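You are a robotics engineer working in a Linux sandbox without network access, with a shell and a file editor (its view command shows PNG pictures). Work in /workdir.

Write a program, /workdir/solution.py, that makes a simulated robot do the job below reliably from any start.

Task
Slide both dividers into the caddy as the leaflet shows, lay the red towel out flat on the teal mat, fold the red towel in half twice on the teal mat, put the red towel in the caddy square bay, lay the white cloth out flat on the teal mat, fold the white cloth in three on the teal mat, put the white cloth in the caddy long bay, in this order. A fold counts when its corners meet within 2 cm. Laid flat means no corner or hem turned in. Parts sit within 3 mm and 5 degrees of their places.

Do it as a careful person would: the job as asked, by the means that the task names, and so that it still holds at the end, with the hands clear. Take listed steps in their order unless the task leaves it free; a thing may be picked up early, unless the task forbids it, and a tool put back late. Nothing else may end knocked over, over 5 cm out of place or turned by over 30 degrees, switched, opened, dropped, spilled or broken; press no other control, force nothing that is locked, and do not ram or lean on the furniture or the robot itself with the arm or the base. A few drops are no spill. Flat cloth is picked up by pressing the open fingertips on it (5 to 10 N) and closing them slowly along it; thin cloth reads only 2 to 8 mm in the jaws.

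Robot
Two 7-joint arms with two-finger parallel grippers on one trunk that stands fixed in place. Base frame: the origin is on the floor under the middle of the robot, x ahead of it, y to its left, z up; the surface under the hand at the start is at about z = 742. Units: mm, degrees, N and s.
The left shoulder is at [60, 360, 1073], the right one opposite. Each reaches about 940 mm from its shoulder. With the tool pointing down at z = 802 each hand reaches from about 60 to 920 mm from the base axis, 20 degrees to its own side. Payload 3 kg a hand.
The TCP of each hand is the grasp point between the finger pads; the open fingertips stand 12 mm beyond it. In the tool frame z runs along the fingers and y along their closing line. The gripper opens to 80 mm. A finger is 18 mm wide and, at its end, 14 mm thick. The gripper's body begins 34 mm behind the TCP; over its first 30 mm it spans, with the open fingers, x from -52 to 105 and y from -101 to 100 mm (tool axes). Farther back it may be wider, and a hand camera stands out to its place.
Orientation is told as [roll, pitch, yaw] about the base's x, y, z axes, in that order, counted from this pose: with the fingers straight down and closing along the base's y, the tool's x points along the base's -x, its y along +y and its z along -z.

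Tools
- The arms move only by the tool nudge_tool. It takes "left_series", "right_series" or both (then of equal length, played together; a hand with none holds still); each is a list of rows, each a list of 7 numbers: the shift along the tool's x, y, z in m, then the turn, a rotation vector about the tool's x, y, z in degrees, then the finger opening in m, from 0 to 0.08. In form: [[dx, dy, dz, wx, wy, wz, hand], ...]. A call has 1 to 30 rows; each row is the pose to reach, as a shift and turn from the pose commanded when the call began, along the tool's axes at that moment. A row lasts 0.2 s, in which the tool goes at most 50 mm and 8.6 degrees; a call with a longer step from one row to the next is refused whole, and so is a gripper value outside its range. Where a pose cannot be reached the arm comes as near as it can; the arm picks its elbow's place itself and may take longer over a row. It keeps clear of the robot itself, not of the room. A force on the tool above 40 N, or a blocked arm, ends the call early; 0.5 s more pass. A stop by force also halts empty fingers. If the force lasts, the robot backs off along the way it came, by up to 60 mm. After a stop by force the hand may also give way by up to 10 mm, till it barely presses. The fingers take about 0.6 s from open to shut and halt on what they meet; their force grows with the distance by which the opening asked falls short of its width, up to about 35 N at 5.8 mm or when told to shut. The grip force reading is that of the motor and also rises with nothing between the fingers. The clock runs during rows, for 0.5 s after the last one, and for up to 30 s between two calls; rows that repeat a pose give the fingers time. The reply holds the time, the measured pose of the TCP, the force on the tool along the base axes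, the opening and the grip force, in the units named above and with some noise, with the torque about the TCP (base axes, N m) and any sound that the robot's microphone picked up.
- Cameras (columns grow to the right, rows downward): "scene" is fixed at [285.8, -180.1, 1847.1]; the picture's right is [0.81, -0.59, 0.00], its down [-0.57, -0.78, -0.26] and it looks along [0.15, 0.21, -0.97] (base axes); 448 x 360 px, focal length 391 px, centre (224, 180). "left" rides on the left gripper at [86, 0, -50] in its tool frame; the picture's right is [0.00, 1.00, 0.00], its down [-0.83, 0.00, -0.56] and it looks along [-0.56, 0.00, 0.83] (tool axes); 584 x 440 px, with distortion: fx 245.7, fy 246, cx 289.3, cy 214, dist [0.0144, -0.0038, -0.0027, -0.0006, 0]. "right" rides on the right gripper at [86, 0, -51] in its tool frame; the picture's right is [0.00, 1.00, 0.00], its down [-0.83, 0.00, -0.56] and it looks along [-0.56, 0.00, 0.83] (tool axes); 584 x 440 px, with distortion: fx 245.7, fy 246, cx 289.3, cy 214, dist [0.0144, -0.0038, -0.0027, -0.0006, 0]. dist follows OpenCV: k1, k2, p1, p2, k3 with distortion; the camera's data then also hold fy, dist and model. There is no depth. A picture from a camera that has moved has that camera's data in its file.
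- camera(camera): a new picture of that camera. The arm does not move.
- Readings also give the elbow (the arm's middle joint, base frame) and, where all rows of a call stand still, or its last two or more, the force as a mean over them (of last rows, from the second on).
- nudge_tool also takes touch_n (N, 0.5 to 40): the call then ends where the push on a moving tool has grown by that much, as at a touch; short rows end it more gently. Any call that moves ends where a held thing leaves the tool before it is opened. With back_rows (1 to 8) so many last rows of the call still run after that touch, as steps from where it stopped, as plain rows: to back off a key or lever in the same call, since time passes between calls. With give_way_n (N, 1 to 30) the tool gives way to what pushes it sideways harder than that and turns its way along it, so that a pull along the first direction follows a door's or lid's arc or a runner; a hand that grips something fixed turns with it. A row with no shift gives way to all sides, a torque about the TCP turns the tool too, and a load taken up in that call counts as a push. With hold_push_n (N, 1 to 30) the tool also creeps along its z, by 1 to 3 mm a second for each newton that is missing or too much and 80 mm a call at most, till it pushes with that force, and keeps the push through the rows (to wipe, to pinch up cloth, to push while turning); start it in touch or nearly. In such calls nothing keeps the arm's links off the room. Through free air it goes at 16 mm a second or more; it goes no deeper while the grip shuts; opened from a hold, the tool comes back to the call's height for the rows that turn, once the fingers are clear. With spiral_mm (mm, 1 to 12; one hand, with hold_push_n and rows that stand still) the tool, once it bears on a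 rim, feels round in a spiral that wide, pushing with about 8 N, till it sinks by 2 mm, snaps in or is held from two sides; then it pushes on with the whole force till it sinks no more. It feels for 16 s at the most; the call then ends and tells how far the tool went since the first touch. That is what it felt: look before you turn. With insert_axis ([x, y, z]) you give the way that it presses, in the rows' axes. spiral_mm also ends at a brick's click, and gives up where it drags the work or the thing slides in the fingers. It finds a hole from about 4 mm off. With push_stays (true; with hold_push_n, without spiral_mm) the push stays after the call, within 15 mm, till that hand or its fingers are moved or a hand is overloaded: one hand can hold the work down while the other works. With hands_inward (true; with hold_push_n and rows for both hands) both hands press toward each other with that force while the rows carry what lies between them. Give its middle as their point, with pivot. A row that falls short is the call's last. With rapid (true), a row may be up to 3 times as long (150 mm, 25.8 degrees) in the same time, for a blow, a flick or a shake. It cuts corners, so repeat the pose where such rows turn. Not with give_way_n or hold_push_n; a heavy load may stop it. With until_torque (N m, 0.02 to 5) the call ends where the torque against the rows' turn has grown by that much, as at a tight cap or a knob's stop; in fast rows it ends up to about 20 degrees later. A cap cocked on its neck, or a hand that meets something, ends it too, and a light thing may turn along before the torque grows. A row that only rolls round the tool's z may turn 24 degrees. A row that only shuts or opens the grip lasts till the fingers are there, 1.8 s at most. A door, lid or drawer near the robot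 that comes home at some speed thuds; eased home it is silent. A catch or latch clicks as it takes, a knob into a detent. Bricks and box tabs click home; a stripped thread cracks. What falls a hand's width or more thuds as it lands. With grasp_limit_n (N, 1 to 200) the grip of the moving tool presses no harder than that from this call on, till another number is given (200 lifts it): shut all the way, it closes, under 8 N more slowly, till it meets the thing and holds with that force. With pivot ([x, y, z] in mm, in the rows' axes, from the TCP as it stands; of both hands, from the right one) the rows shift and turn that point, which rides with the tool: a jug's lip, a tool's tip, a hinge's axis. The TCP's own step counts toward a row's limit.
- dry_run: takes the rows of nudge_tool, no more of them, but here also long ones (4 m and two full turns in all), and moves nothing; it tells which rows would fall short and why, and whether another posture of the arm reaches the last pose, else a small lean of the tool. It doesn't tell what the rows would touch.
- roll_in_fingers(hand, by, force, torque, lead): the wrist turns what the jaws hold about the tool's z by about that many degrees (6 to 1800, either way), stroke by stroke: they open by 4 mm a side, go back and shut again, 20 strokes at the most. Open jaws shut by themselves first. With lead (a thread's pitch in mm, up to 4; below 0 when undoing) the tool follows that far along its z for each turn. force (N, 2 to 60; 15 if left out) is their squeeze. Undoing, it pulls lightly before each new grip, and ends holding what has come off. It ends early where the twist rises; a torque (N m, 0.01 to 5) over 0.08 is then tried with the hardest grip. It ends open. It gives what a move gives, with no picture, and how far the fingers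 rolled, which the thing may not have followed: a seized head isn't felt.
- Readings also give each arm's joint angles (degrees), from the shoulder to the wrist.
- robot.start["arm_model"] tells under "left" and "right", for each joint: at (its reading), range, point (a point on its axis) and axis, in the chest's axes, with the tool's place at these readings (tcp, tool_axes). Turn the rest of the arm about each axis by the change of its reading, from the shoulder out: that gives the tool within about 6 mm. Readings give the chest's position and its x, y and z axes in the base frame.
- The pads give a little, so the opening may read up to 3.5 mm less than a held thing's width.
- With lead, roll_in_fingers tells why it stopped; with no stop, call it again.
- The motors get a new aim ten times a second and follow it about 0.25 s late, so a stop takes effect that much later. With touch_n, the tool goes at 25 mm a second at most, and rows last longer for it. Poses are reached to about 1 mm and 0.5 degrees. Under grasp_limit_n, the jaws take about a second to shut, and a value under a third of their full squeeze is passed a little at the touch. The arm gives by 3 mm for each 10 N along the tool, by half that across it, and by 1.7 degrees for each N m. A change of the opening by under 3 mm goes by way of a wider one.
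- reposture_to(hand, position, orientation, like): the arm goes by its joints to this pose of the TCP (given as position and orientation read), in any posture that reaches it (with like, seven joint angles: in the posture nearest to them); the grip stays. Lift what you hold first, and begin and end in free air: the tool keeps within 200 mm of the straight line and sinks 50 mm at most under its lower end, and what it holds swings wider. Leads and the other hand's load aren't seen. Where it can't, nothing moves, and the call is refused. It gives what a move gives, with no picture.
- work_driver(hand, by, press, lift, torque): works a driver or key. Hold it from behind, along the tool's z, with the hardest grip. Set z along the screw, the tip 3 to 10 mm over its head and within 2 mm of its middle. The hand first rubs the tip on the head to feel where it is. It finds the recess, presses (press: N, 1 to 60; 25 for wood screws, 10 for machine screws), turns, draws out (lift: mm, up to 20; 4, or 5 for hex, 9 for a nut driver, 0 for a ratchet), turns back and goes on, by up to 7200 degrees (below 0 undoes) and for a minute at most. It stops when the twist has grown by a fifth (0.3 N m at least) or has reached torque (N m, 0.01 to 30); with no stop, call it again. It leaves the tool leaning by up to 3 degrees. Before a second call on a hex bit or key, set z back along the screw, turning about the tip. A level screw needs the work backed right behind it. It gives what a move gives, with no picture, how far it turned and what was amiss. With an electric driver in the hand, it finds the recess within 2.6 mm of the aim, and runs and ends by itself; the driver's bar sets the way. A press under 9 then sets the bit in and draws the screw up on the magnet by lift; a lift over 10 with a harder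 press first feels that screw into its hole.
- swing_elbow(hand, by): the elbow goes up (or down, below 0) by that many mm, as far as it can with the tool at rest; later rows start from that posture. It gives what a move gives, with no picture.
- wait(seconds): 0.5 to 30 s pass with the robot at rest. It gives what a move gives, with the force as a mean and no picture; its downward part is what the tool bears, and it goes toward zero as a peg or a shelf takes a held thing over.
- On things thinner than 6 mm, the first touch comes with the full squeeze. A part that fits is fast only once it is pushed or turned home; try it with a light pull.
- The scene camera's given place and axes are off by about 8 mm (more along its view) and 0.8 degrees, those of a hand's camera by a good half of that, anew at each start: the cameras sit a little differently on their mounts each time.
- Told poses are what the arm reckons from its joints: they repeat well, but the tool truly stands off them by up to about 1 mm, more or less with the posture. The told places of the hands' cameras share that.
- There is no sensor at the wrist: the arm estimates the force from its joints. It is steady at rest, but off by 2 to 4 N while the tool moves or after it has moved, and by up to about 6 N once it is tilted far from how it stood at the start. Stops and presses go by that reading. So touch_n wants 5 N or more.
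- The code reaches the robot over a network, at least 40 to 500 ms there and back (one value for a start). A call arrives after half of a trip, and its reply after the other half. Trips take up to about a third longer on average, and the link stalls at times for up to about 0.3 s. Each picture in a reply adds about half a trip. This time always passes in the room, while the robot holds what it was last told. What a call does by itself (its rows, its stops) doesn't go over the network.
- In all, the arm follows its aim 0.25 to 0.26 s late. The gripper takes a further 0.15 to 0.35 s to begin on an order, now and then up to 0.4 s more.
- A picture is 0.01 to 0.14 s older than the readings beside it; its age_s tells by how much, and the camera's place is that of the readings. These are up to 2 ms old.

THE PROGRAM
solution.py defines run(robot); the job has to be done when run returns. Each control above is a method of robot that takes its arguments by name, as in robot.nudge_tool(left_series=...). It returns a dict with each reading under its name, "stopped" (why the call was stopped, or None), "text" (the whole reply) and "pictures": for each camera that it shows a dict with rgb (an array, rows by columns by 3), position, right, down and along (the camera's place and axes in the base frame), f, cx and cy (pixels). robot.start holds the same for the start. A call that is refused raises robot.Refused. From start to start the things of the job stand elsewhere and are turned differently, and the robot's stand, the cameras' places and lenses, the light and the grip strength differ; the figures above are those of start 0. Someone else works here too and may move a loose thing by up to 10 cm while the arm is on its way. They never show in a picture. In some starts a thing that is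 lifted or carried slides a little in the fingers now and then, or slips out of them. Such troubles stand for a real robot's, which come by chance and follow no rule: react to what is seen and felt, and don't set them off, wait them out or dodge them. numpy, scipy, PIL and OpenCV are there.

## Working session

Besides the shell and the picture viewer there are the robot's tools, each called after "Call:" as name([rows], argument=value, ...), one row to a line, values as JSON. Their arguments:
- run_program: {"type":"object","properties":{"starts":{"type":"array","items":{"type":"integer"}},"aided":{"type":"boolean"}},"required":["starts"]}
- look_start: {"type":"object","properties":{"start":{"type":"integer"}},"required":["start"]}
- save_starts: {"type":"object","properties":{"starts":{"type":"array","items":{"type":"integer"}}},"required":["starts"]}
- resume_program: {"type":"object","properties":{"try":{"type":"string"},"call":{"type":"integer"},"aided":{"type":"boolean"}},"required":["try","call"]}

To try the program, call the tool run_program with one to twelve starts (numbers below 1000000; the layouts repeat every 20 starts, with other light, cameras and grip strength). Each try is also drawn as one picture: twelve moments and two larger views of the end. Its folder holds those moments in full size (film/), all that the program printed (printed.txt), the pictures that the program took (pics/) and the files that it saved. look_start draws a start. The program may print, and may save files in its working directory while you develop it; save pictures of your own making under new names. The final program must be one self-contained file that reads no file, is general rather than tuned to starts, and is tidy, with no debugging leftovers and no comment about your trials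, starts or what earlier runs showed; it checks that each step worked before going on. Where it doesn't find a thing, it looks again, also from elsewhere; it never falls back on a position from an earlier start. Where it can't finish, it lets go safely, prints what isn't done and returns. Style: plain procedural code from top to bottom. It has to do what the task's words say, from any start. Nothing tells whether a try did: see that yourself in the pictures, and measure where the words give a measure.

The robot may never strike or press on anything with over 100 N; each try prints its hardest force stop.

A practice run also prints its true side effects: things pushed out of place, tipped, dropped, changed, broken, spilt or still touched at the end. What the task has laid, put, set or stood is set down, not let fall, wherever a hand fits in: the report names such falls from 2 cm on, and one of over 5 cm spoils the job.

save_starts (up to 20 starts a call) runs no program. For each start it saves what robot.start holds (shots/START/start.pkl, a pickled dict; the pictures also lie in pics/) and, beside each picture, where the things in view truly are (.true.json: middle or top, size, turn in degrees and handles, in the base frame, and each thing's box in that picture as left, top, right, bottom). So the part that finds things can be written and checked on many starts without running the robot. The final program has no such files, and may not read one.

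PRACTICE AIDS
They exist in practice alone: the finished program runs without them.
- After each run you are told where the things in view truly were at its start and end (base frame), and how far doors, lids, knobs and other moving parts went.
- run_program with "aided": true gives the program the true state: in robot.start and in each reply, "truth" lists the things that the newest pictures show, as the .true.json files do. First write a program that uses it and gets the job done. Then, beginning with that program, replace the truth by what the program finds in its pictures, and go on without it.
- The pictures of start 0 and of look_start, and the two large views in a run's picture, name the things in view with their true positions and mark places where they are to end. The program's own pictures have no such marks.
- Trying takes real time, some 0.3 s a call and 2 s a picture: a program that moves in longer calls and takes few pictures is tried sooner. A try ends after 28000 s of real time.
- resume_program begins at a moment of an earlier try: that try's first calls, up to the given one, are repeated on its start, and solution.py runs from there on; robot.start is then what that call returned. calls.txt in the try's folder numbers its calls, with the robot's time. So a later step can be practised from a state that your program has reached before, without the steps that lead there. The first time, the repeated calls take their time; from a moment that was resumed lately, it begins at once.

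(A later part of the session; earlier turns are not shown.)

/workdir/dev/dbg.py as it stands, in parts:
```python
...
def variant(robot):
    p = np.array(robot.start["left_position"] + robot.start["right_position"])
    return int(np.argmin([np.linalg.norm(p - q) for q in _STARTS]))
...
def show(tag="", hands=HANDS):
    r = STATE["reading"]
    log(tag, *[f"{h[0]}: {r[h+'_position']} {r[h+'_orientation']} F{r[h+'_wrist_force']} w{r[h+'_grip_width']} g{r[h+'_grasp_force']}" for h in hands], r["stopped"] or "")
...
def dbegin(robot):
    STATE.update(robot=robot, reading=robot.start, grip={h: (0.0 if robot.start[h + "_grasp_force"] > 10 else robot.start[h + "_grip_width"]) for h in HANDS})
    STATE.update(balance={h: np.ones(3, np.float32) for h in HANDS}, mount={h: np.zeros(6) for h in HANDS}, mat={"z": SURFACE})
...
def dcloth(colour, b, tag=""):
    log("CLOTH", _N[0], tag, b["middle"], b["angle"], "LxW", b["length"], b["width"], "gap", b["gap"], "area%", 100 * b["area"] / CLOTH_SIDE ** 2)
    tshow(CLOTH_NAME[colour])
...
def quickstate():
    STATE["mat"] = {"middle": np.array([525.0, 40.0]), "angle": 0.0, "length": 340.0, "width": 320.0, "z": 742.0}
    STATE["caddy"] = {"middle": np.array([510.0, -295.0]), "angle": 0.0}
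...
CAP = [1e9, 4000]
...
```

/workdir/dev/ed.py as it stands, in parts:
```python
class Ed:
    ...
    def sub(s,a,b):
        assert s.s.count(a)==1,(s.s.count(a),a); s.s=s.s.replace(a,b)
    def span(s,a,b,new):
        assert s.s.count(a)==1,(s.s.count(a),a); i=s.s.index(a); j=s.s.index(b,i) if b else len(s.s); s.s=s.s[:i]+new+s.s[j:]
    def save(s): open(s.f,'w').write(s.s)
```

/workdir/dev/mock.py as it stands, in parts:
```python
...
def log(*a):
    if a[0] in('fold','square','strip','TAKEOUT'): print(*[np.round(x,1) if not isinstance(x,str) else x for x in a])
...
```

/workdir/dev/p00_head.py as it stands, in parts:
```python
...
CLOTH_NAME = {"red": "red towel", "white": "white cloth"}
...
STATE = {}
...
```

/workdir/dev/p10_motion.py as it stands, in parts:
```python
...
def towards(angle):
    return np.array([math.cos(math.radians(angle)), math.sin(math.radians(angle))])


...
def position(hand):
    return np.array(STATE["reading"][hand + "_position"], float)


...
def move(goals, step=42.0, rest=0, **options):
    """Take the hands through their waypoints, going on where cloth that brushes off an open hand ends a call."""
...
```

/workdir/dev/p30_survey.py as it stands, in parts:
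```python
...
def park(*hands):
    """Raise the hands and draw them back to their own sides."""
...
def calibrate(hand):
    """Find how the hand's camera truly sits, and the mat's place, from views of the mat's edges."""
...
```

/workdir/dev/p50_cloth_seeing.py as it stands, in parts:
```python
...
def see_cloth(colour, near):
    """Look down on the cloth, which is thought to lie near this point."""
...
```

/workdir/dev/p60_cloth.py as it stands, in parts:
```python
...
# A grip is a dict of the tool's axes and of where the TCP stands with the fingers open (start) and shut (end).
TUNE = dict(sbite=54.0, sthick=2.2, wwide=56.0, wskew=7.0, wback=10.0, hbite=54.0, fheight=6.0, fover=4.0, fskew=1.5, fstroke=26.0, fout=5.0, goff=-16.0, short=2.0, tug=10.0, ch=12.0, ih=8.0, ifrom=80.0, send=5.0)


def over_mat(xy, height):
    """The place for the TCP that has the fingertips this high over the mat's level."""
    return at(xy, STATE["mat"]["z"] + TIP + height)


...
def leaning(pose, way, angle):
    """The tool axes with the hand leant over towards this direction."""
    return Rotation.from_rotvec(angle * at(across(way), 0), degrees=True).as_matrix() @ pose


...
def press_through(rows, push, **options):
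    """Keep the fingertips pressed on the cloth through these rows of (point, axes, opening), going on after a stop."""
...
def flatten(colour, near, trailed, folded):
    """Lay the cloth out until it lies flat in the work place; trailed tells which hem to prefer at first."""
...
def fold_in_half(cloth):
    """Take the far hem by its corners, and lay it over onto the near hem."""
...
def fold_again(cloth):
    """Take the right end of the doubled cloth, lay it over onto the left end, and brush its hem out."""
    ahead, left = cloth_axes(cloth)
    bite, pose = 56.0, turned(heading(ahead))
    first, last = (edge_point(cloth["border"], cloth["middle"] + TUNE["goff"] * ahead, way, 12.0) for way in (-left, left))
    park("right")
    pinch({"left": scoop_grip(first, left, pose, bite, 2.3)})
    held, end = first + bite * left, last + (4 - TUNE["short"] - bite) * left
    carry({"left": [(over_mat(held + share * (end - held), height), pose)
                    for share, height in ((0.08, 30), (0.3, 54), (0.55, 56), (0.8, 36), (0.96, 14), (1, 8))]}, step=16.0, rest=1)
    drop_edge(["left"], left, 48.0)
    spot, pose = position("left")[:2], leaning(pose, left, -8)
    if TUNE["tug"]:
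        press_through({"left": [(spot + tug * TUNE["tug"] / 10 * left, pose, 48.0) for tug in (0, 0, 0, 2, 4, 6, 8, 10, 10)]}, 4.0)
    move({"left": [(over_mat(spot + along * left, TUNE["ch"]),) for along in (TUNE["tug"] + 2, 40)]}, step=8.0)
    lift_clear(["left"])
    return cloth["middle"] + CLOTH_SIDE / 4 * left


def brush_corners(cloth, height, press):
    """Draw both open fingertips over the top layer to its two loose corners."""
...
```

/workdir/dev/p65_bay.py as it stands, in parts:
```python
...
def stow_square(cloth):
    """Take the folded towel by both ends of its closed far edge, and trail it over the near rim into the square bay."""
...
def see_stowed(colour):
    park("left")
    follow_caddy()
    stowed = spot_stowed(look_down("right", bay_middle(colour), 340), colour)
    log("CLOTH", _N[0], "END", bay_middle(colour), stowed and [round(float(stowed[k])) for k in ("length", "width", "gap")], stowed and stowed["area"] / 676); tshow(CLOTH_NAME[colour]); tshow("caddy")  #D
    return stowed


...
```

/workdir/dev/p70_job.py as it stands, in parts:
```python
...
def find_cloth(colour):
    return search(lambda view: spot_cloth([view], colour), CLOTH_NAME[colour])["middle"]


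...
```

View /workdir/v/a.png

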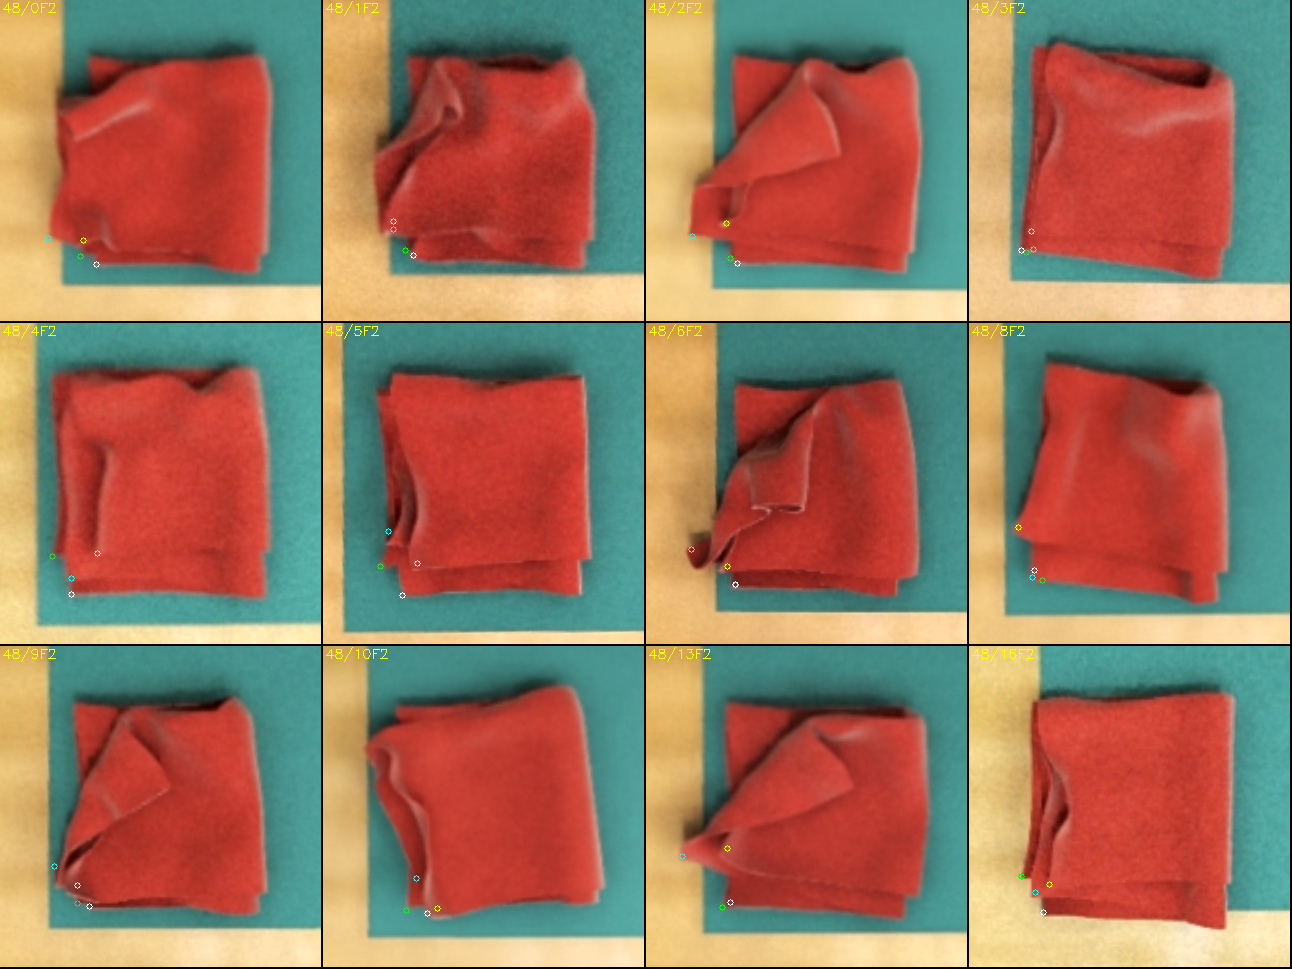

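```bash
cd /workdir; ls runs/048_start3/pics | head -8; cat runs/048_start3/pics/*_left.json | head -c 900; echo; head -c 700 runs/048_start3/calls.txt; echo; cat dev/mk.sh dev/undefined.py; cat dev/p10_motion.py
```

```text
000_left.json
000_left.png
000_right.json
000_right.png
000_scene.json
000_scene.png
004_left.json
004_left.png
{"position": [457.1, 417.9, 1041.9], "right": [0.0025, 1.0, -0.0], "down": [0.8265, -0.0021, 0.563], "along": [0.563, -0.0014, -0.8265], "f": 245.7, "cx": 289.3, "cy": 214.0, "fy": 246.0, "dist": [0.0144, -0.0038, -0.0027, -0.0006, 0], "model": "radial", "age_s": 0.082}{"position": [525.2, 40.3, 1091.6], "right": [0.9664, 0.257, 0.002], "down": [0.2527, -0.9516, 0.1752], "along": [0.0469, -0.1688, -0.9845], "f": 245.7, "cx": 289.3, "cy": 214.0, "fy": 246.0, "dist": [0.0144, -0.0038, -0.0027, -0.0006, 0], "model": "radial", "age_s": 0.083}{"position": [525.4, 40.8, 1091.4], "right": [-0.9669, 0.2552, 0.0027], "down": [0.2518, 0.9519, 0.1744], "along": [0.042, 0.1692, -0.9847], "f": 245.7, "cx": 289.3, "cy": 214.0, "fy": 246.0, "dist": [0.0144, -0.0038, -0.0027, -0.0006, 0], "model": "radial", "age_s": 0.079}{"position": [384.4, 40.2, 961.6], "right": [0.0003, 1.0, 0.0027], "down": [0.7947
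1 2.6 s reposture_to
2 5.8 s nudge_tool
3 5.9 s camera
4 11.2 s nudge_tool
5 11.3 s camera
6 14.8 s nudge_tool
7 14.9 s camera
8 17.1 s nudge_tool
9 17.2 s camera
10 20.3 s reposture_to
11 22.2 s nudge_tool
12 22.4 s camera
13 24.1 s nudge_tool
14 24.2 s camera
15 27.6 s reposture_to
16 30.7 s reposture_to
17 31.9 s nudge_tool
18 35.3 s nudge_tool
19 37.3 s nudge_tool
20 48.1 s nudge_tool
21 48.9 s nudge_tool
22 51.2 s nudge_tool
23 53.6 s nudge_tool
24 54.5 s swing_elbow
25 56.5 s nudge_tool
26 58.0 s swing_elbow
27 59.5 s nudge_tool
28 61.9 s nudge_tool
29 62.8 s swing_elbow
30 64.2 s nudge_tool
31 65.2 s swing_elbow
32 68.7 s nudge_tool
33 69.7 s nudge_tool
34 72.1 s nudge_tool
35 76.5 s 
#!/bin/bash
cd /workdir/dev; cat p[0-8][0-9]_*.py dbg.py $@ > ../solution.py; python3 -m py_compile ../solution.py; date
import ast,sys,builtins
src=open('/workdir/solution.py').read(); tree=ast.parse(src)
glob=set(dir(builtins))
for n in tree.body:
    if isinstance(n,(ast.FunctionDef,ast.ClassDef)): glob.add(n.name)
    elif isinstance(n,(ast.Import,ast.ImportFrom)):
        for a in n.names: glob.add((a.asname or a.name).split('.')[0])
    else:
        for m in ast.walk(n):
            if isinstance(m,ast.Name) and isinstance(m.ctx,ast.Store): glob.add(m.id)
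used=set()
for n in tree.body:
    if isinstance(n,ast.FunctionDef):
        loc=set()
        for m in ast.walk(n):
            if isinstance(m,ast.Name) and isinstance(m.ctx,ast.Store): loc.add(m.id)
            if isinstance(m,ast.arg): loc.add(m.arg)
            if isinstance(m,ast.FunctionDef): loc.add(m.name)
            if isinstance(m,ast.ExceptHandler) and m.name: loc.add(m.name)
            if isinstance(m,ast.Import):
                for a in m.names: loc.add(a.name)
        for m in ast.walk(n):
            if isinstance(m,ast.Name) and isinstance(m.ctx,ast.Load):
                used.add(m.id)
                if m.id not in loc and m.id not in glob: print('UNDEFINED',n.name,m.id,m.lineno)
        loads={m.id for m in ast.walk(n) if isinstance(m,ast.Name) and isinstance(m.ctx,ast.Load)}
        un=[x for x in loc if x not in loads and x!='_' and x!=n.name]
        if un and '-v' in sys.argv: print('unused local',n.name,un)
    else:
        used|={m.id for m in ast.walk(n) if isinstance(m,ast.Name) and isinstance(m.ctx,ast.Load)}
if '-v' in sys.argv: print('unused',[g for g in glob-set(dir(builtins)) if g not in used])
import re
t=re.search(r'TUNE = dict\((.*?)\)\n\n',src,re.S)
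if t:
    keys=set(re.findall(r'(\w+)=',t.group(1)))
    print('TUNE missing',set(re.findall(r'TUNE\["(\w+)"\]',src))-keys,'unused',keys-set(re.findall(r'TUNE\["(\w+)"\]',src)))


# ---------------------------------------------------------------- moving the hands

def turned(yaw=0.0, pitch=0.0, roll=0.0):
    """Tool axes for these angles, counted from the pose with the fingers straight down."""
    return Rotation.from_euler("xyz", [roll, pitch, yaw], degrees=True).as_matrix() @ np.diag([-1.0, 1.0, -1.0])


def unit(vector):
    return np.asarray(vector, float) / max(np.linalg.norm(vector), 1e-9)


def heading(vector):
    return math.degrees(math.atan2(vector[1], vector[0]))


def towards(angle):
    return np.array([math.cos(math.radians(angle)), math.sin(math.radians(angle))])


def across(vector):
    """The level vector turned a quarter turn to the left."""
    return np.array([-vector[1], vector[0]])


def wrapped(angle, middle=0.0, period=360.0):
    return (angle - middle + period / 2) % period - period / 2 + middle


def at(xy, z):
    return np.array([xy[0], xy[1], z], float)


def other(hand):
    return "right" if hand == "left" else "left"


def stretch_to(hand, point):
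    return np.linalg.norm(np.asarray(point)[:2] - SHOULDER[hand])


def nearer_hand(point):
    return min(HANDS, key=lambda hand: stretch_to(hand, point))


def position(hand):
    return np.array(STATE["reading"][hand + "_position"], float)


def axes(hand):
    roll, pitch, yaw = STATE["reading"][hand + "_orientation"]
    return turned(yaw, pitch, roll)


def force(hand):
    return np.array(STATE["reading"][hand + "_wrist_force"], float)


def opening(hand):
    return STATE["reading"][hand + "_grip_width"]


def holding(hand):
    return STATE["grip"][hand] == 0 and opening(hand) > 0.8


def play(paths, **options):
    """Run each hand through its list of (position, axes, opening); returns why it stopped, or None."""
    count = max(len(path) for path in paths.values())
    for first in range(0, count, 30):
        series = {}
        for hand, path in paths.items():
            origin, frame = position(hand), axes(hand)
            part = (list(path) + [path[-1]] * (count - len(path)))[first:first + 30]
            series[hand + "_series"] = [
                [float(v) for v in (*(frame.T @ (place - origin) / 1000),
                                    *Rotation.from_matrix(frame.T @ pose).as_rotvec(degrees=True),
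                                    min(grip, 80.0) / 1000)]
                for place, pose, grip in part]
            STATE["grip"][hand] = part[-1][2]
        try:
            STATE["reading"] = STATE["robot"].nudge_tool(**series, **options)
        except STATE["robot"].Refused as refusal:
            return f"a hand fell short of its path ({refusal})"
        watch_arm()  #D
        if STATE["reading"]["stopped"]:
            return STATE["reading"]["stopped"]
    return None


def yaw_and_lean(hand, pose):
    """Split tool axes into a turn about the vertical, within the wrist's range, and the lean that remains."""
    x, y, z, w = Rotation.from_matrix(pose @ turned().T).as_quat()
    yaw = wrapped(2 * math.degrees(math.atan2(z, w)), -70 * SIDE[hand])
    return yaw, Rotation.from_matrix(turned(yaw).T @ pose).as_rotvec(degrees=True)


def route(goals, step, rest):
    """Paths that take the hands through their waypoints together, with a soft start and end.

    goals maps a hand to a waypoint (position, axes, opening) or to a list of them; None keeps a value.
    """
    tracks = {}
    for hand, points in goals.items():
        place, pose, grip = position(hand), axes(hand), STATE["grip"][hand]
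        track = [np.hstack([place, *yaw_and_lean(hand, pose), grip])]
        for point in points if isinstance(points, list) else [points]:
            point = tuple(point) + (None,) * (3 - len(point))
            place, pose, grip = (old if new is None else new for old, new in zip((place, pose, grip), point))
            track.append(np.hstack([place, *yaw_and_lean(hand, pose), grip]))
        tracks[hand] = np.array(track)
    legs = np.max([np.maximum(np.linalg.norm(np.diff(t[:, :3], axis=0), axis=1) / step,
                              np.hypot(np.diff(t[:, 3]), np.linalg.norm(np.diff(t[:, 4:7], axis=0), axis=1)) / 7.2)
                   for t in tracks.values()], axis=0) + 1e-3
    marks = np.concatenate([[0.0], np.cumsum(legs)])
    strides = np.ones(math.ceil(marks[-1]) + 1)
    strides[[0, -1]] = 0.5
    moments = np.concatenate([np.cumsum(strides) / strides.sum() * marks[-1], [marks[-1]] * rest])
    paths = {}
    for hand, track in tracks.items():
        rows = np.column_stack([np.interp(moments, marks, track[:, k]) for k in range(7)])
        grips = track[np.clip(np.searchsorted(marks, moments), 1, len(marks) - 1), 7]
        paths[hand] = [(row[:3], turned(row[3]) @ Rotation.from_rotvec(row[4:], degrees=True).as_matrix(), grip)
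                       for row, grip in zip(rows, grips)]
    return paths


def move(goals, step=42.0, rest=0, **options):
    """Take the hands through their waypoints, going on where cloth that brushes off an open hand ends a call."""
    paths = route(goals, step, rest)
    for _ in range(4):
        why = play(paths, **options)
        if why: log("STOP", why[:120])  #D
        if not why or "left the tool" not in why:
            break
        reached = int(np.argmin(sum(np.linalg.norm([row[0] - position(hand) for row in path], axis=1) for hand, path in paths.items())))
        paths = {hand: path[reached:] for hand, path in paths.items()}
    return why


def elbow_offset(hand):
    """How far the elbow has swung outward from the upright plane through the shoulder and the wrist."""
    wrist = position(hand) - 200 * axes(hand)[:, 2]
    return SIDE[hand] * (np.array(STATE["reading"][hand + "_elbow"])[:2] - SHOULDER[hand]) @ across(unit(wrist[:2] - SHOULDER[hand]))


def raise_elbow(hand, limit=70):
    """Bring back an elbow that has swung aside, where it might meet the wall or the other arm."""
    if abs(elbow_offset(hand)) > (limit if hand == "left" else 110):
        was = elbow_offset(hand)  #D
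        STATE["reading"] = STATE["robot"].swing_elbow(hand=hand, by=200)
        log("elbow!", hand, was, elbow_offset(hand), [int(a) for a in STATE["reading"][hand + "_joint angles"]])  #D


def go(goals, **options):
    """Move through free air, and make sure that the hands got there."""
    for _ in range(2):
        why = move(goals, **options)
        if why:
            raise Trouble(why)
        for hand in goals:
            raise_elbow(hand)
        goals = {hand: points[-1] if isinstance(points, list) else points for hand, points in goals.items()}
        if all(np.linalg.norm(position(hand) - point[0]) < 8 for hand, point in goals.items()):
            return
    show("NOT THERE"); log(goals, STATE["reading"]["text"][:400])  #D
    raise Trouble("a hand did not get to its place")


def swing(hand, place, pose):
    """Take an empty hand a long way by its joints, ending with the elbow upright over the arm's own line."""
    stretch, turn = stretch_to(hand, place), -SIDE[hand] * heading(place[:2] - SHOULDER[hand])
    like = [turn, np.interp(stretch, (350, 800), (-28, 55)), 0, np.interp(stretch, (350, 800), (155, 50)), 0, 65,
            turn + SIDE[hand] * yaw_and_lean(hand, pose)[0]]
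    try:
        STATE["reading"] = STATE["robot"].reposture_to(
            hand=hand, position=place.tolist(), like=[float(angle) for angle in like],
            orientation=Rotation.from_matrix(pose @ turned().T).as_euler("xyz", degrees=True).tolist())
        log("swung", hand, [int(a) for a in STATE["reading"][hand + "_joint angles"]], STATE["reading"]["stopped"] or "")  #D
    except STATE["robot"].Refused as refusal:
        log("REFUSED", hand, place, str(refusal)[:200])  #D
        pass


def settle(hand, place, pose):
    """Bring a hand to a pose as exactly as the arm allows."""
    for _ in range(4):
        why = move({hand: (place, pose)}, step=15.0, rest=1)
        if why:
            raise Trouble(why)
        if np.linalg.norm(position(hand) - place) < 0.35 and Rotation.from_matrix(axes(hand).T @ pose).magnitude() < 0.003:
            return


def set_grip(grips, rows=1):
    """Open or shut the fingers with the hands at rest."""
    return play({hand: [(position(hand), axes(hand), grip)] * rows for hand, grip in grips.items()})


def camera_pose(spot, yaw=0.0, pitch=20.0, roll=0.0):
    """The waypoint that brings a hand's camera to the spot."""
    pose = turned(yaw, pitch, roll)
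    return np.asarray(spot, float) - pose @ CAMERA_AT, pose
```

```bash
cd /workdir; cat dev/p30_survey.py; cat dev/mock.py; grep -n "#D" dev/p20*.py dev/p40*.py | cut -c1-150
```

```text
# ---------------------------------------------------------------- the bench, the mat and the caddy

def lift_clear(hands):
    """Raise low hands straight up, clear of everything on the bench."""
    clear = STATE["mat"]["z"] + 150
    low = {hand: (at(position(hand), clear),) for hand in hands if position(hand)[2] < clear - 10}
    if low:
        move(low)


def park(*hands):
    """Raise the hands and draw them back to their own sides."""
    lift_clear(hands)
    for hand in hands:
        place = np.array([410.0, 470.0 * SIDE[hand], STATE["mat"]["z"] + 270])
        if np.linalg.norm(position(hand) - place) < 10:
            continue
        if not holding(hand):
            swing(hand, place, turned(-30 * SIDE[hand]))
        if np.linalg.norm(position(hand) - place) > 10:
            move({hand: (place, turned(-30 * SIDE[hand]))})


def let_go():
    """Set down on the mat whatever the hands hold, and draw them back."""
    for hand in HANDS:
        if holding(hand):
            if not holding(other(hand)):
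                park(other(hand))
                over = at(STATE["mat"]["middle"], max(position(hand)[2], STATE["mat"]["z"] + 150))
                move({hand: [(at(position(hand), over[2]),), (over, turned())]})
            lowering = {each: (at(position(each), STATE["mat"]["z"] + TIP + 6),) for each in HANDS if holding(each)}
            move(lowering, step=5.0, touch_n=8)
            set_grip({each: 40.0 for each in lowering}, 2)
    park(*HANDS)


def recover(what, trouble):
    """Tell what went wrong, and free the hands for another try."""
    print(f"{what}: {trouble}")
    log("TROUBLE", trouble); show(); tshow(what); tshow("caddy")  #D
    let_go()


def look_down(hand, xy, height, yaw=0.0):
    """A picture from that high over a point of the bench."""
    place, pose = camera_pose(at(xy, STATE["mat"]["z"] + height), yaw)
    place[:2] = SHOULDER[hand] + unit(place[:2] - SHOULDER[hand]) * np.clip(stretch_to(hand, place), 330, 700)
    lift_clear([hand])
    if abs(elbow_offset(hand)) > 25:
        swing(hand, place, pose)
    go({hand: (place, pose, 80.0)}, rest=1)
    return look(hand)


def search(finder, what, hands=HANDS):
    """Look over the bench, from one place after another, until the finder gives something."""
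    for x, y, height in ((520, 290, 450), (500, 130, 480), (650, 400, 480), (400, 480, 420)):
        for hand in (hand for hand in hands if not holding(hand)):
            if abs(position(other(hand))[1]) < 380 and y < 250:
                park(other(hand))
            found = finder(look_down(hand, (x, y * SIDE[hand]), height))
            if found is not None:
                return found
    raise Trouble(f"the {what} was not found")


def spot_mat(view):
    chart = plan(view, STATE["mat"]["z"], view["place"], 600, 2.0)
    for part in blobs(colour_mask(chart["rgb"], "teal"), 10000)[:1]:
        middle, angle, length, width = box_round(outline(chart, part))
        if width > 0.75 * MAT_SIZE[1]:
            return {"middle": middle, "angle": angle, "length": length, "width": width, "z": STATE["mat"]["z"]}
    return None


def feel_mat(hand):
    """Find the mat's height by resting the shut fingertips on it."""
    mat = STATE["mat"]
    go({hand: [(at(mat["middle"], mat["z"] + 160), turned(), 0.0), (at(mat["middle"], mat["z"] + TIP + 18),)]}, rest=1)
    if not move({hand: (at(mat["middle"], mat["z"] - 10),)}, step=3.0, touch_n=6):
        raise Trouble("the mat was not felt")
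    play({hand: [(position(hand), axes(hand), 0.0)] * 6}, hold_push_n=6)
    show("felt", [hand])  #D
    mat["z"] = position(hand)[2] - TIP - 0.5
    go({hand: (position(hand) + 100 * UP, None, 80.0)})


def calibrate(hand):
    """Find how the hand's camera truly sits, and the mat's place, from views of the mat's edges."""
    mat = STATE["mat"]
    views = []
    for ahead, height, yaw, pitch in ((0, 350, -75 * SIDE[hand], 24), (0, 350, 75 * SIDE[hand], 24),
                                      (-140, 220, 0, -3), (35, 260, 0, 36)):
        go({hand: camera_pose(at(mat["middle"] + [ahead, 0], mat["z"] + height), yaw, pitch)}, rest=1)
        views.append(look(hand))
    guess = np.array([0, 0, 0, 0, 0, 0, *mat["middle"], mat["angle"], mat["length"], mat["width"], mat["z"]], float)
    for reach in (22, 6, 2.5):
        corners = box_corners(guess[6:8], *guess[8:])
        edges = [(view, k, edge_pixels(mounted(view, guess), light(view, (-1, 1, 0)), corners[k - 1], corners[k],
                                       unit(2 * corners.mean(axis=0) - corners[k - 1] - corners[k]), reach, 3))
                 for view in views for k in range(4)]

        def errors(values):
            box = box_corners(values[6:8], *values[8:])
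            return np.concatenate([misses(mounted(view, values), pixels, box[k - 1], box[k]) for view, k, pixels in edges]
                                  + [values[:3] / 20, values[3:6] / 2, [2 * (values[11] - mat["z"])]])

        guess = least_squares(errors, guess, loss="soft_l1", f_scale=0.3).x
    if np.sum(np.abs(errors(guess)) < 0.5) < 250:
        raise Trouble(f"the {hand} camera could not be set by the mat's edges")
    STATE["mount"][hand] = guess[:6]
    STATE["mat"] = {"middle": guess[6:8], "angle": guess[8], "length": guess[9], "width": guess[10], "z": mat["z"]}
    log("calibrated", hand, guess)  #D
    tint = np.median(views[0]["rgb"][colour_mask(views[0]["rgb"], "teal")], axis=0)
    STATE["balance"][hand] = np.float32(MAT_TINT * tint[1] / tint)


def mat_heading():
    return wrapped(STATE["mat"]["angle"], 0, 90)


def on_mat(ahead, left):
    """A point given from the mat's middle, along its sides."""
    return STATE["mat"]["middle"] + ahead * towards(mat_heading()) + left * across(towards(mat_heading()))


def rim_level():
    return STATE["mat"]["z"] - MAT_THICKNESS + CADDY_HEIGHT


def spot_caddy(view):
    """The caddy's rough place: a grey square with coloured bench all round it."""
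    grain = 4.0
    chart = plan(view, rim_level(), view["place"], 560, grain)
    grey = np.where(chart["seen"], 2.0 * colour_mask(chart["rgb"], "grey") - 1, 0).astype(np.float32)
    ticks = np.arange(-60, 61) * grain
    xs, ys = np.meshgrid(ticks, ticks, indexing="ij")
    best = (0.0, None)
    for angle in range(-45, 45, 3):
        c, s = towards(angle)
        inside = CADDY_SIZE / 2 - np.maximum(np.abs(c * xs + s * ys), np.abs(c * ys - s * xs))
        band, ring = (inside > 0) & (inside < 40), (inside < 0) & (inside > -14)
        score = cv2.filter2D(grey, -1, np.float32(band / band.sum() - ring / ring.sum()), borderType=cv2.BORDER_CONSTANT)
        if score.max() > best[0]:
            cell = np.array(np.unravel_index(np.argmax(score), score.shape))
            best = (score.max(), {"middle": chart["origin"] + cell * grain, "angle": float(angle)})
    return best[1] if best[0] > 1.1 else None


def fit_caddy(view, caddy, way=None):
    """The caddy's exact place, or only its place along one way, from the outline of its rim; None if the picture does not bear it out."""
    signal = -np.abs(light(view, (1, -1, 0))) - np.abs(light(view, (0, 1, -1)))
    yellow = ndimage.binary_dilation(colour_mask(view["rgb"], "yellow"), iterations=2)
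    view = dict(view, free=view["free"] & ~yellow)
    guess = np.array([*caddy["middle"], caddy["angle"], 0.0])

    def sides(values):
        for k in range(4):
            outward = towards(values[2] + 90 * k)
            from_outside = (view["place"][:2] - values[:2]) @ outward > CADDY_SIZE / 2
            z = rim_level() + values[3] - (CADDY_HEIGHT - 2 if from_outside else 2)
            middle = values[:2] + outward * (CADDY_SIZE / 2 - 2)
            yield at(middle - 150 * across(outward), z), at(middle + 150 * across(outward), z), at(outward, 0)

    for reach in (12, 4, 2):
        edges = [edge_pixels(view, signal, start + 2 * outward, end + 2 * outward, -outward, reach, 2.5)
                 for start, end, outward in sides(guess)]

        def errors(values):
            parts = [[values[3] / 2], (values[:3] - guess[:3]) / 100]
            for pixels, (start, end, outward) in zip(edges, sides(values)):
                clear = unit(np.cross(end - start, start - view["place"]))
                clear *= 2 * np.sign(clear @ outward)
                parts.append(misses(view, pixels, start + clear, end + clear))
            return parts

        guess = least_squares(lambda values: np.concatenate(errors(values)), guess, loss="cauchy", f_scale=0.5).x
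    agreeing = [np.sum(np.abs(part) < 0.8) for part in errors(guess)[2:]]
    if way is None:
        return {"middle": guess[:2], "angle": guess[2]} if sorted(agreeing)[1] >= 6 and sum(agreeing) >= 40 else None
    facing = [count for k, count in enumerate(agreeing) if abs(towards(guess[2] + 90 * k) @ way) > 0.7]
    if min(facing) < 5 or sum(facing) < 18:
        return None
    return {"middle": caddy["middle"] + way * ((guess[:2] - caddy["middle"]) @ way), "angle": guess[2]}


def in_caddy(caddy, along, left):
    """A point given in the caddy's own axes: along the long divider, and towards the short one's side."""
    return caddy["middle"] + along * towards(caddy["angle"]) + left * across(towards(caddy["angle"]))


def ribs_show(view, caddy):
    """How plainly ribs show where the leaflet has the three slots, on walls that are otherwise smooth."""
    wall = CADDY_SIZE / 2 - 8
    shade = np.log(cv2.GaussianBlur(view["rgb"].mean(axis=2), (0, 0), 0.6) + 8)
    total = 0.0
    for slot, run in (((-wall, LONG_SLOT), (0, 1)), ((wall, LONG_SLOT), (0, 1)), ((SHORT_SLOT, wall), (1, 0))):
        grid = [[at(in_caddy(caddy, *(np.array(slot) + k * np.array(run))), rim_level() - depth) for k in range(-14, 15)]
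                for depth in range(4, 28, 4)]
        total += np.abs(np.diff(sample(shade, pixels_of(view, grid)), axis=1)).mean()
    return total


def find_caddy():
    """Find the caddy and which way round it stands."""
    park(*filter(holding, HANDS))
    caddy = STATE.get("caddy")
    for height in (390, 430, 360):
        caddy = caddy or search(spot_caddy, "caddy", ("right", "left"))
        hand = nearer_hand(caddy["middle"])
        hand = other(hand) if holding(hand) else hand
        park(other(hand))
        view = look_down(hand, caddy["middle"] - [55, 0], height)
        caddy = fit_caddy(view, spot_caddy(view) or caddy)
        if caddy is not None:
            ways = [dict(caddy, angle=wrapped(caddy["angle"] + turn)) for turn in (0, 90, 180, 270)]
            known = STATE.get("caddy")
            STATE["caddy"] = max(ways, key=lambda way: -abs(wrapped(way["angle"] - known["angle"])) if known else ribs_show(view, way))
            return
    raise Trouble("the caddy's rim was not made out")


def survey():
    """Find the mat, set both cameras by it, and find the caddy."""
    STATE["mat"] = search(spot_mat, "teal mat")
    headings = {}
    for hand in HANDS:
        park(other(hand))
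        if hand == "left":
            feel_mat(hand)
        calibrate(hand)
        headings[hand] = mat_heading()
    for hand in HANDS:
        STATE["mount"][hand][3:] += (headings[other(hand)] - headings[hand]) / 2 * UP_IN_PICTURE
    STATE["mat"]["angle"] += (headings["left"] - headings["right"]) / 2
    find_caddy()
# runs the folds and stows against a robot that only follows its rows
import os,sys,numpy as np
os.chdir('/tmp'); exec(open('/workdir/solution.py').read())
class Mock:
    class Refused(Exception): pass
    def __init__(s):
        s.p={'left':np.array([440.,390,1061]),'right':np.array([482.,-54,1009])}; s.R={h:turned() for h in HANDS}; s.g={h:80. for h in HANDS}; s.t=0; s.start=s.read()
    def read(s):
        r={'time':s.t,'stopped':None,'text':''}
        for h in HANDS:
            r.update({h+'_position':s.p[h].round(1).tolist(),h+'_orientation':Rotation.from_matrix(s.R[h]@turned().T).as_euler('xyz',degrees=True).round(2).tolist(),h+'_wrist_force':[0,0,0],
                      h+'_grip_width':max(s.g[h],2.5),h+'_grasp_force':0,h+'_joint angles':[0]*7,h+'_elbow':[*SHOULDER[h],1390]})
        return r
    def nudge_tool(s,**k):
        for h in HANDS:
            rows=k.get(h+'_series')
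            if not rows: continue
            a=np.vstack([np.zeros(7),rows]); assert len(rows)<=30
            if not k.get('rapid'): assert np.linalg.norm(np.diff(a[:,:3],axis=0),axis=1).max()<.0501 and np.linalg.norm(np.diff(a[:,3:6],axis=0),axis=1).max()<8.7,(h,a)
            assert 0<=a[:,6].min() and a[:,6].max()<=.08
            s.p[h]=s.p[h]+s.R[h]@a[-1,:3]*1000; s.R[h]=s.R[h]@Rotation.from_rotvec(a[-1,3:6],degrees=True).as_matrix(); s.g[h]=a[-1,6]*1000
            if 'hold_push_n' in k: s.p[h][2]=756
        s.t+=1
        if VERB: print('   ',*[f"{h[0]} {s.p[h].round().tolist()} {np.round(s.read()[h+'_orientation']).tolist()} {s.g[h]:.0f}" for h in HANDS if k.get(h+'_series')])
        return s.read()
    def reposture_to(s,hand,position,orientation,like=None):
        s.p[hand]=np.array(position); s.R[hand]=turned(*orientation[::-1]); return s.read()
    def swing_elbow(s,**k): return s.read()
def rect(x0,x1,y0,y1):
    b=resampled(np.vstack([np.linspace(a,b,200) for a,b in zip([(x0,y0),(x1,y0),(x1,y1),(x0,y1)],[(x1,y0),(x1,y1),(x0,y1),(x0,y0)])]))
    return dict(box_of(b),border=b)
VERB='-v' in sys.argv
def peek(*a): pass
def log(*a):
    if a[0] in('fold','square','strip','TAKEOUT'): print(*[np.round(x,1) if not isinstance(x,str) else x for x in a])
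dbegin(Mock()); quickstate()
if __name__=='__main__':
    STATE['cloth']='red towel'
    print(fold_in_half(rect(377,637,-72,188))); print(fold_again(rect(377,510,-72,188))); stow_square(rect(377,510,55,188))
    print(fold_in_three(rect(377,637,-72,188))); stow_strip(rect(547,637,-72,188))
    brush_corners(rect(377,510,-72,188),7,0); brush_corners(rect(377,510,-72,188),7,5)
    print(take_out(rect(375,510,-295,-160),'red')); print(take_out(rect(380,636,-408,-324),'white'))
dev/p40_dividers.py:104:    if plate: log("sighted", plate["middle"], heading(plate["frame"][:, 0]), "up", plate["frame"][:, 2] * 100, agreeing)  #D
dev/p40_dividers.py:116:        tshow(kind + " divider")  #D
dev/p40_dividers.py:129:    log("ribs", np.array(ribs) * 10)  #D
dev/p40_dividers.py:190:    show("across", [hand])  #D
dev/p40_dividers.py:226:    show("passed"); tshow(kind + " divider")  #D
dev/p40_dividers.py:269:        log("through", offset * 10, [len(flank) for flank in flanks])  #D
dev/p40_dividers.py:274:    log("along", caddy and (caddy["middle"].round(2).tolist(), round(float(caddy["angle"]), 2)))  #D
dev/p40_dividers.py:300:    log("side", agreeing, "caddy err", caddy["middle"] - STATE["caddy"]["middle"], "d", new["middle"] - held["middle"], Rotati
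dev/p40_dividers.py:320:    tshow(kind + " divider")  #D
dev/p40_dividers.py:342:            log("TROUBLE aim", trouble); show()  #D
dev/p40_dividers.py:357:        show("settled", [hand]); log("want", hand_for(held, *steps[0])[0])  #D
dev/p40_dividers.py:359:        tshow(kind + " divider")  #D
dev/p40_dividers.py:362:        show("entered", [hand]); log("width", before, after); tshow(kind + " divider")  #D
dev/p40_dividers.py:369:            show("bottom", [hand]); tshow(kind + " divider")  #D
dev/p40_dividers.py:382:    log("seated?", rises); tshow(kind + " divider")  #D
```

```bash
cd /workdir/dev; cp p60_cloth.py old_p60_s.txt; python3 - <<'E'
from ed import Ed
e=Ed('p60_cloth.py')
e.span('TUNE = dict(','\n\n\ndef over_mat','TUNE = dict(sbite=55.0, sthick=2.2, wwide=56.0, wskew=7.0, wback=10.0, hbite=54.0, fheight=6.0, fover=1.5, fskew=3.5, fstroke=26.0, fout=8.0, goff=-4.0, short=2.0, fshift=-10.0, slen=40.0, sside=0.0, ch=7.0, ih=11.0, ifrom=50.0, send=5.0)')
e.sub('''last + (4 - TUNE["short"] - bite) * left''','''last + (4 - TUNE["short"] - bite) * left + TUNE["fshift"] * ahead''')
e.sub('''    spot, pose = position("left")[:2], leaning(pose, left, -8)
    if TUNE["tug"]:
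        press_through({"left": [(spot + tug * TUNE["tug"] / 10 * left, pose, 48.0) for tug in (0, 0, 0, 2, 4, 6, 8, 10, 10)]}, 4.0)
    move({"left": [(over_mat(spot + along * left, TUNE["ch"]),) for along in (TUNE["tug"] + 2, 40)]}, step=8.0)
''','''    spot = position("left")[:2]
    move({"left": [(over_mat(spot + share * (TUNE["slen"] * left + TUNE["sside"] * ahead), TUNE["ch"]),) for share in (0.05, 1)]}, step=8.0)
''')
e.save()
E
sed -n 1,8p p60_cloth.py | cut -c1-260; cat ed.py
cat > e40.py <<'E'
def run(robot):
    import traceback
    dbegin(robot); v=variant(robot)
    k=[0,1,2,3,4,5,6,8,9,10,13,16].index(v)
    quickstate(); CAP[0]=640; CAP[1]=1290; col='red'
    var=dict(fshift=(-6.,-14.)[k%2], **[dict(),dict(slen=44.,sside=-18.,ch=8.),dict(slen=54.,sside=-30.,ch=11.,short=0.)][k//2%3], goff=(-4.,2.)[k//6])
    try:
        park('right'); calibrate('left')
        TUNE.update(var); log('VAR',col,var); STATE['cloth']=CLOTH_NAME[col]
        ahead=towards(0)
        cloth=flatten(col,find_cloth(col),ahead,False)
        f1=see_cloth(col,fold_in_half(cloth)); dcloth(col,f1,'F1')
        cloth=see_cloth(col,fold_again(f1)); dcloth(col,cloth,'F2')
        brush_corners(f1,TUNE['ih'],0); cloth=see_cloth(col,cloth['middle']); dcloth(col,cloth,'F3')
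        stow_square(cloth); see_stowed(col)
    except Exception as t:
        print('FAILED',t); log('FAILED',traceback.format_exc()[-500:] if not isinstance(t,(Trouble,TimeoutError)) else t); show()
E
./mk.sh e40.py; python3 undefined.py; python3 mock.py
```

```text
# ---------------------------------------------------------------- handling cloth
# A grip is a dict of the tool's axes and of where the TCP stands with the fingers open (start) and shut (end).
TUNE = dict(sbite=55.0, sthick=2.2, wwide=56.0, wskew=7.0, wback=10.0, hbite=54.0, fheight=6.0, fover=1.5, fskew=3.5, fstroke=26.0, fout=8.0, goff=-4.0, short=2.0, fshift=-10.0, slen=40.0, sside=0.0, ch=7.0, ih=11.0, ifrom=50.0, send=5.0)


def over_mat(xy, height):
class Ed:
    def __init__(s,f): s.f='/workdir/dev/'+f; s.s=open(s.f).read()
    def sub(s,a,b):
        assert s.s.count(a)==1,(s.s.count(a),a); s.s=s.s.replace(a,b)
    def span(s,a,b,new):
        assert s.s.count(a)==1,(s.s.count(a),a); i=s.s.index(a); j=s.s.index(b,i) if b else len(s.s); s.s=s.s[:i]+new+s.s[j:]
    def save(s): open(s.f,'w').write(s.s)
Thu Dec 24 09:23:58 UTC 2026
TUNE missing set() unused {'ih'}
fold left [601.  171.9] [406.  171.9]
fold right [601.  -55.7] [413.  -55.7]
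[441.99993896  57.99997711]
[443.49993896 122.99997711]
square [454.  120.8] 77.0
[593.66660563  57.99997711]
strip 209.7 33.8
TAKEOUT [ 412. -175.]
[515.  85.]
TAKEOUT [ 597. -396.]
[515.  85.]
```

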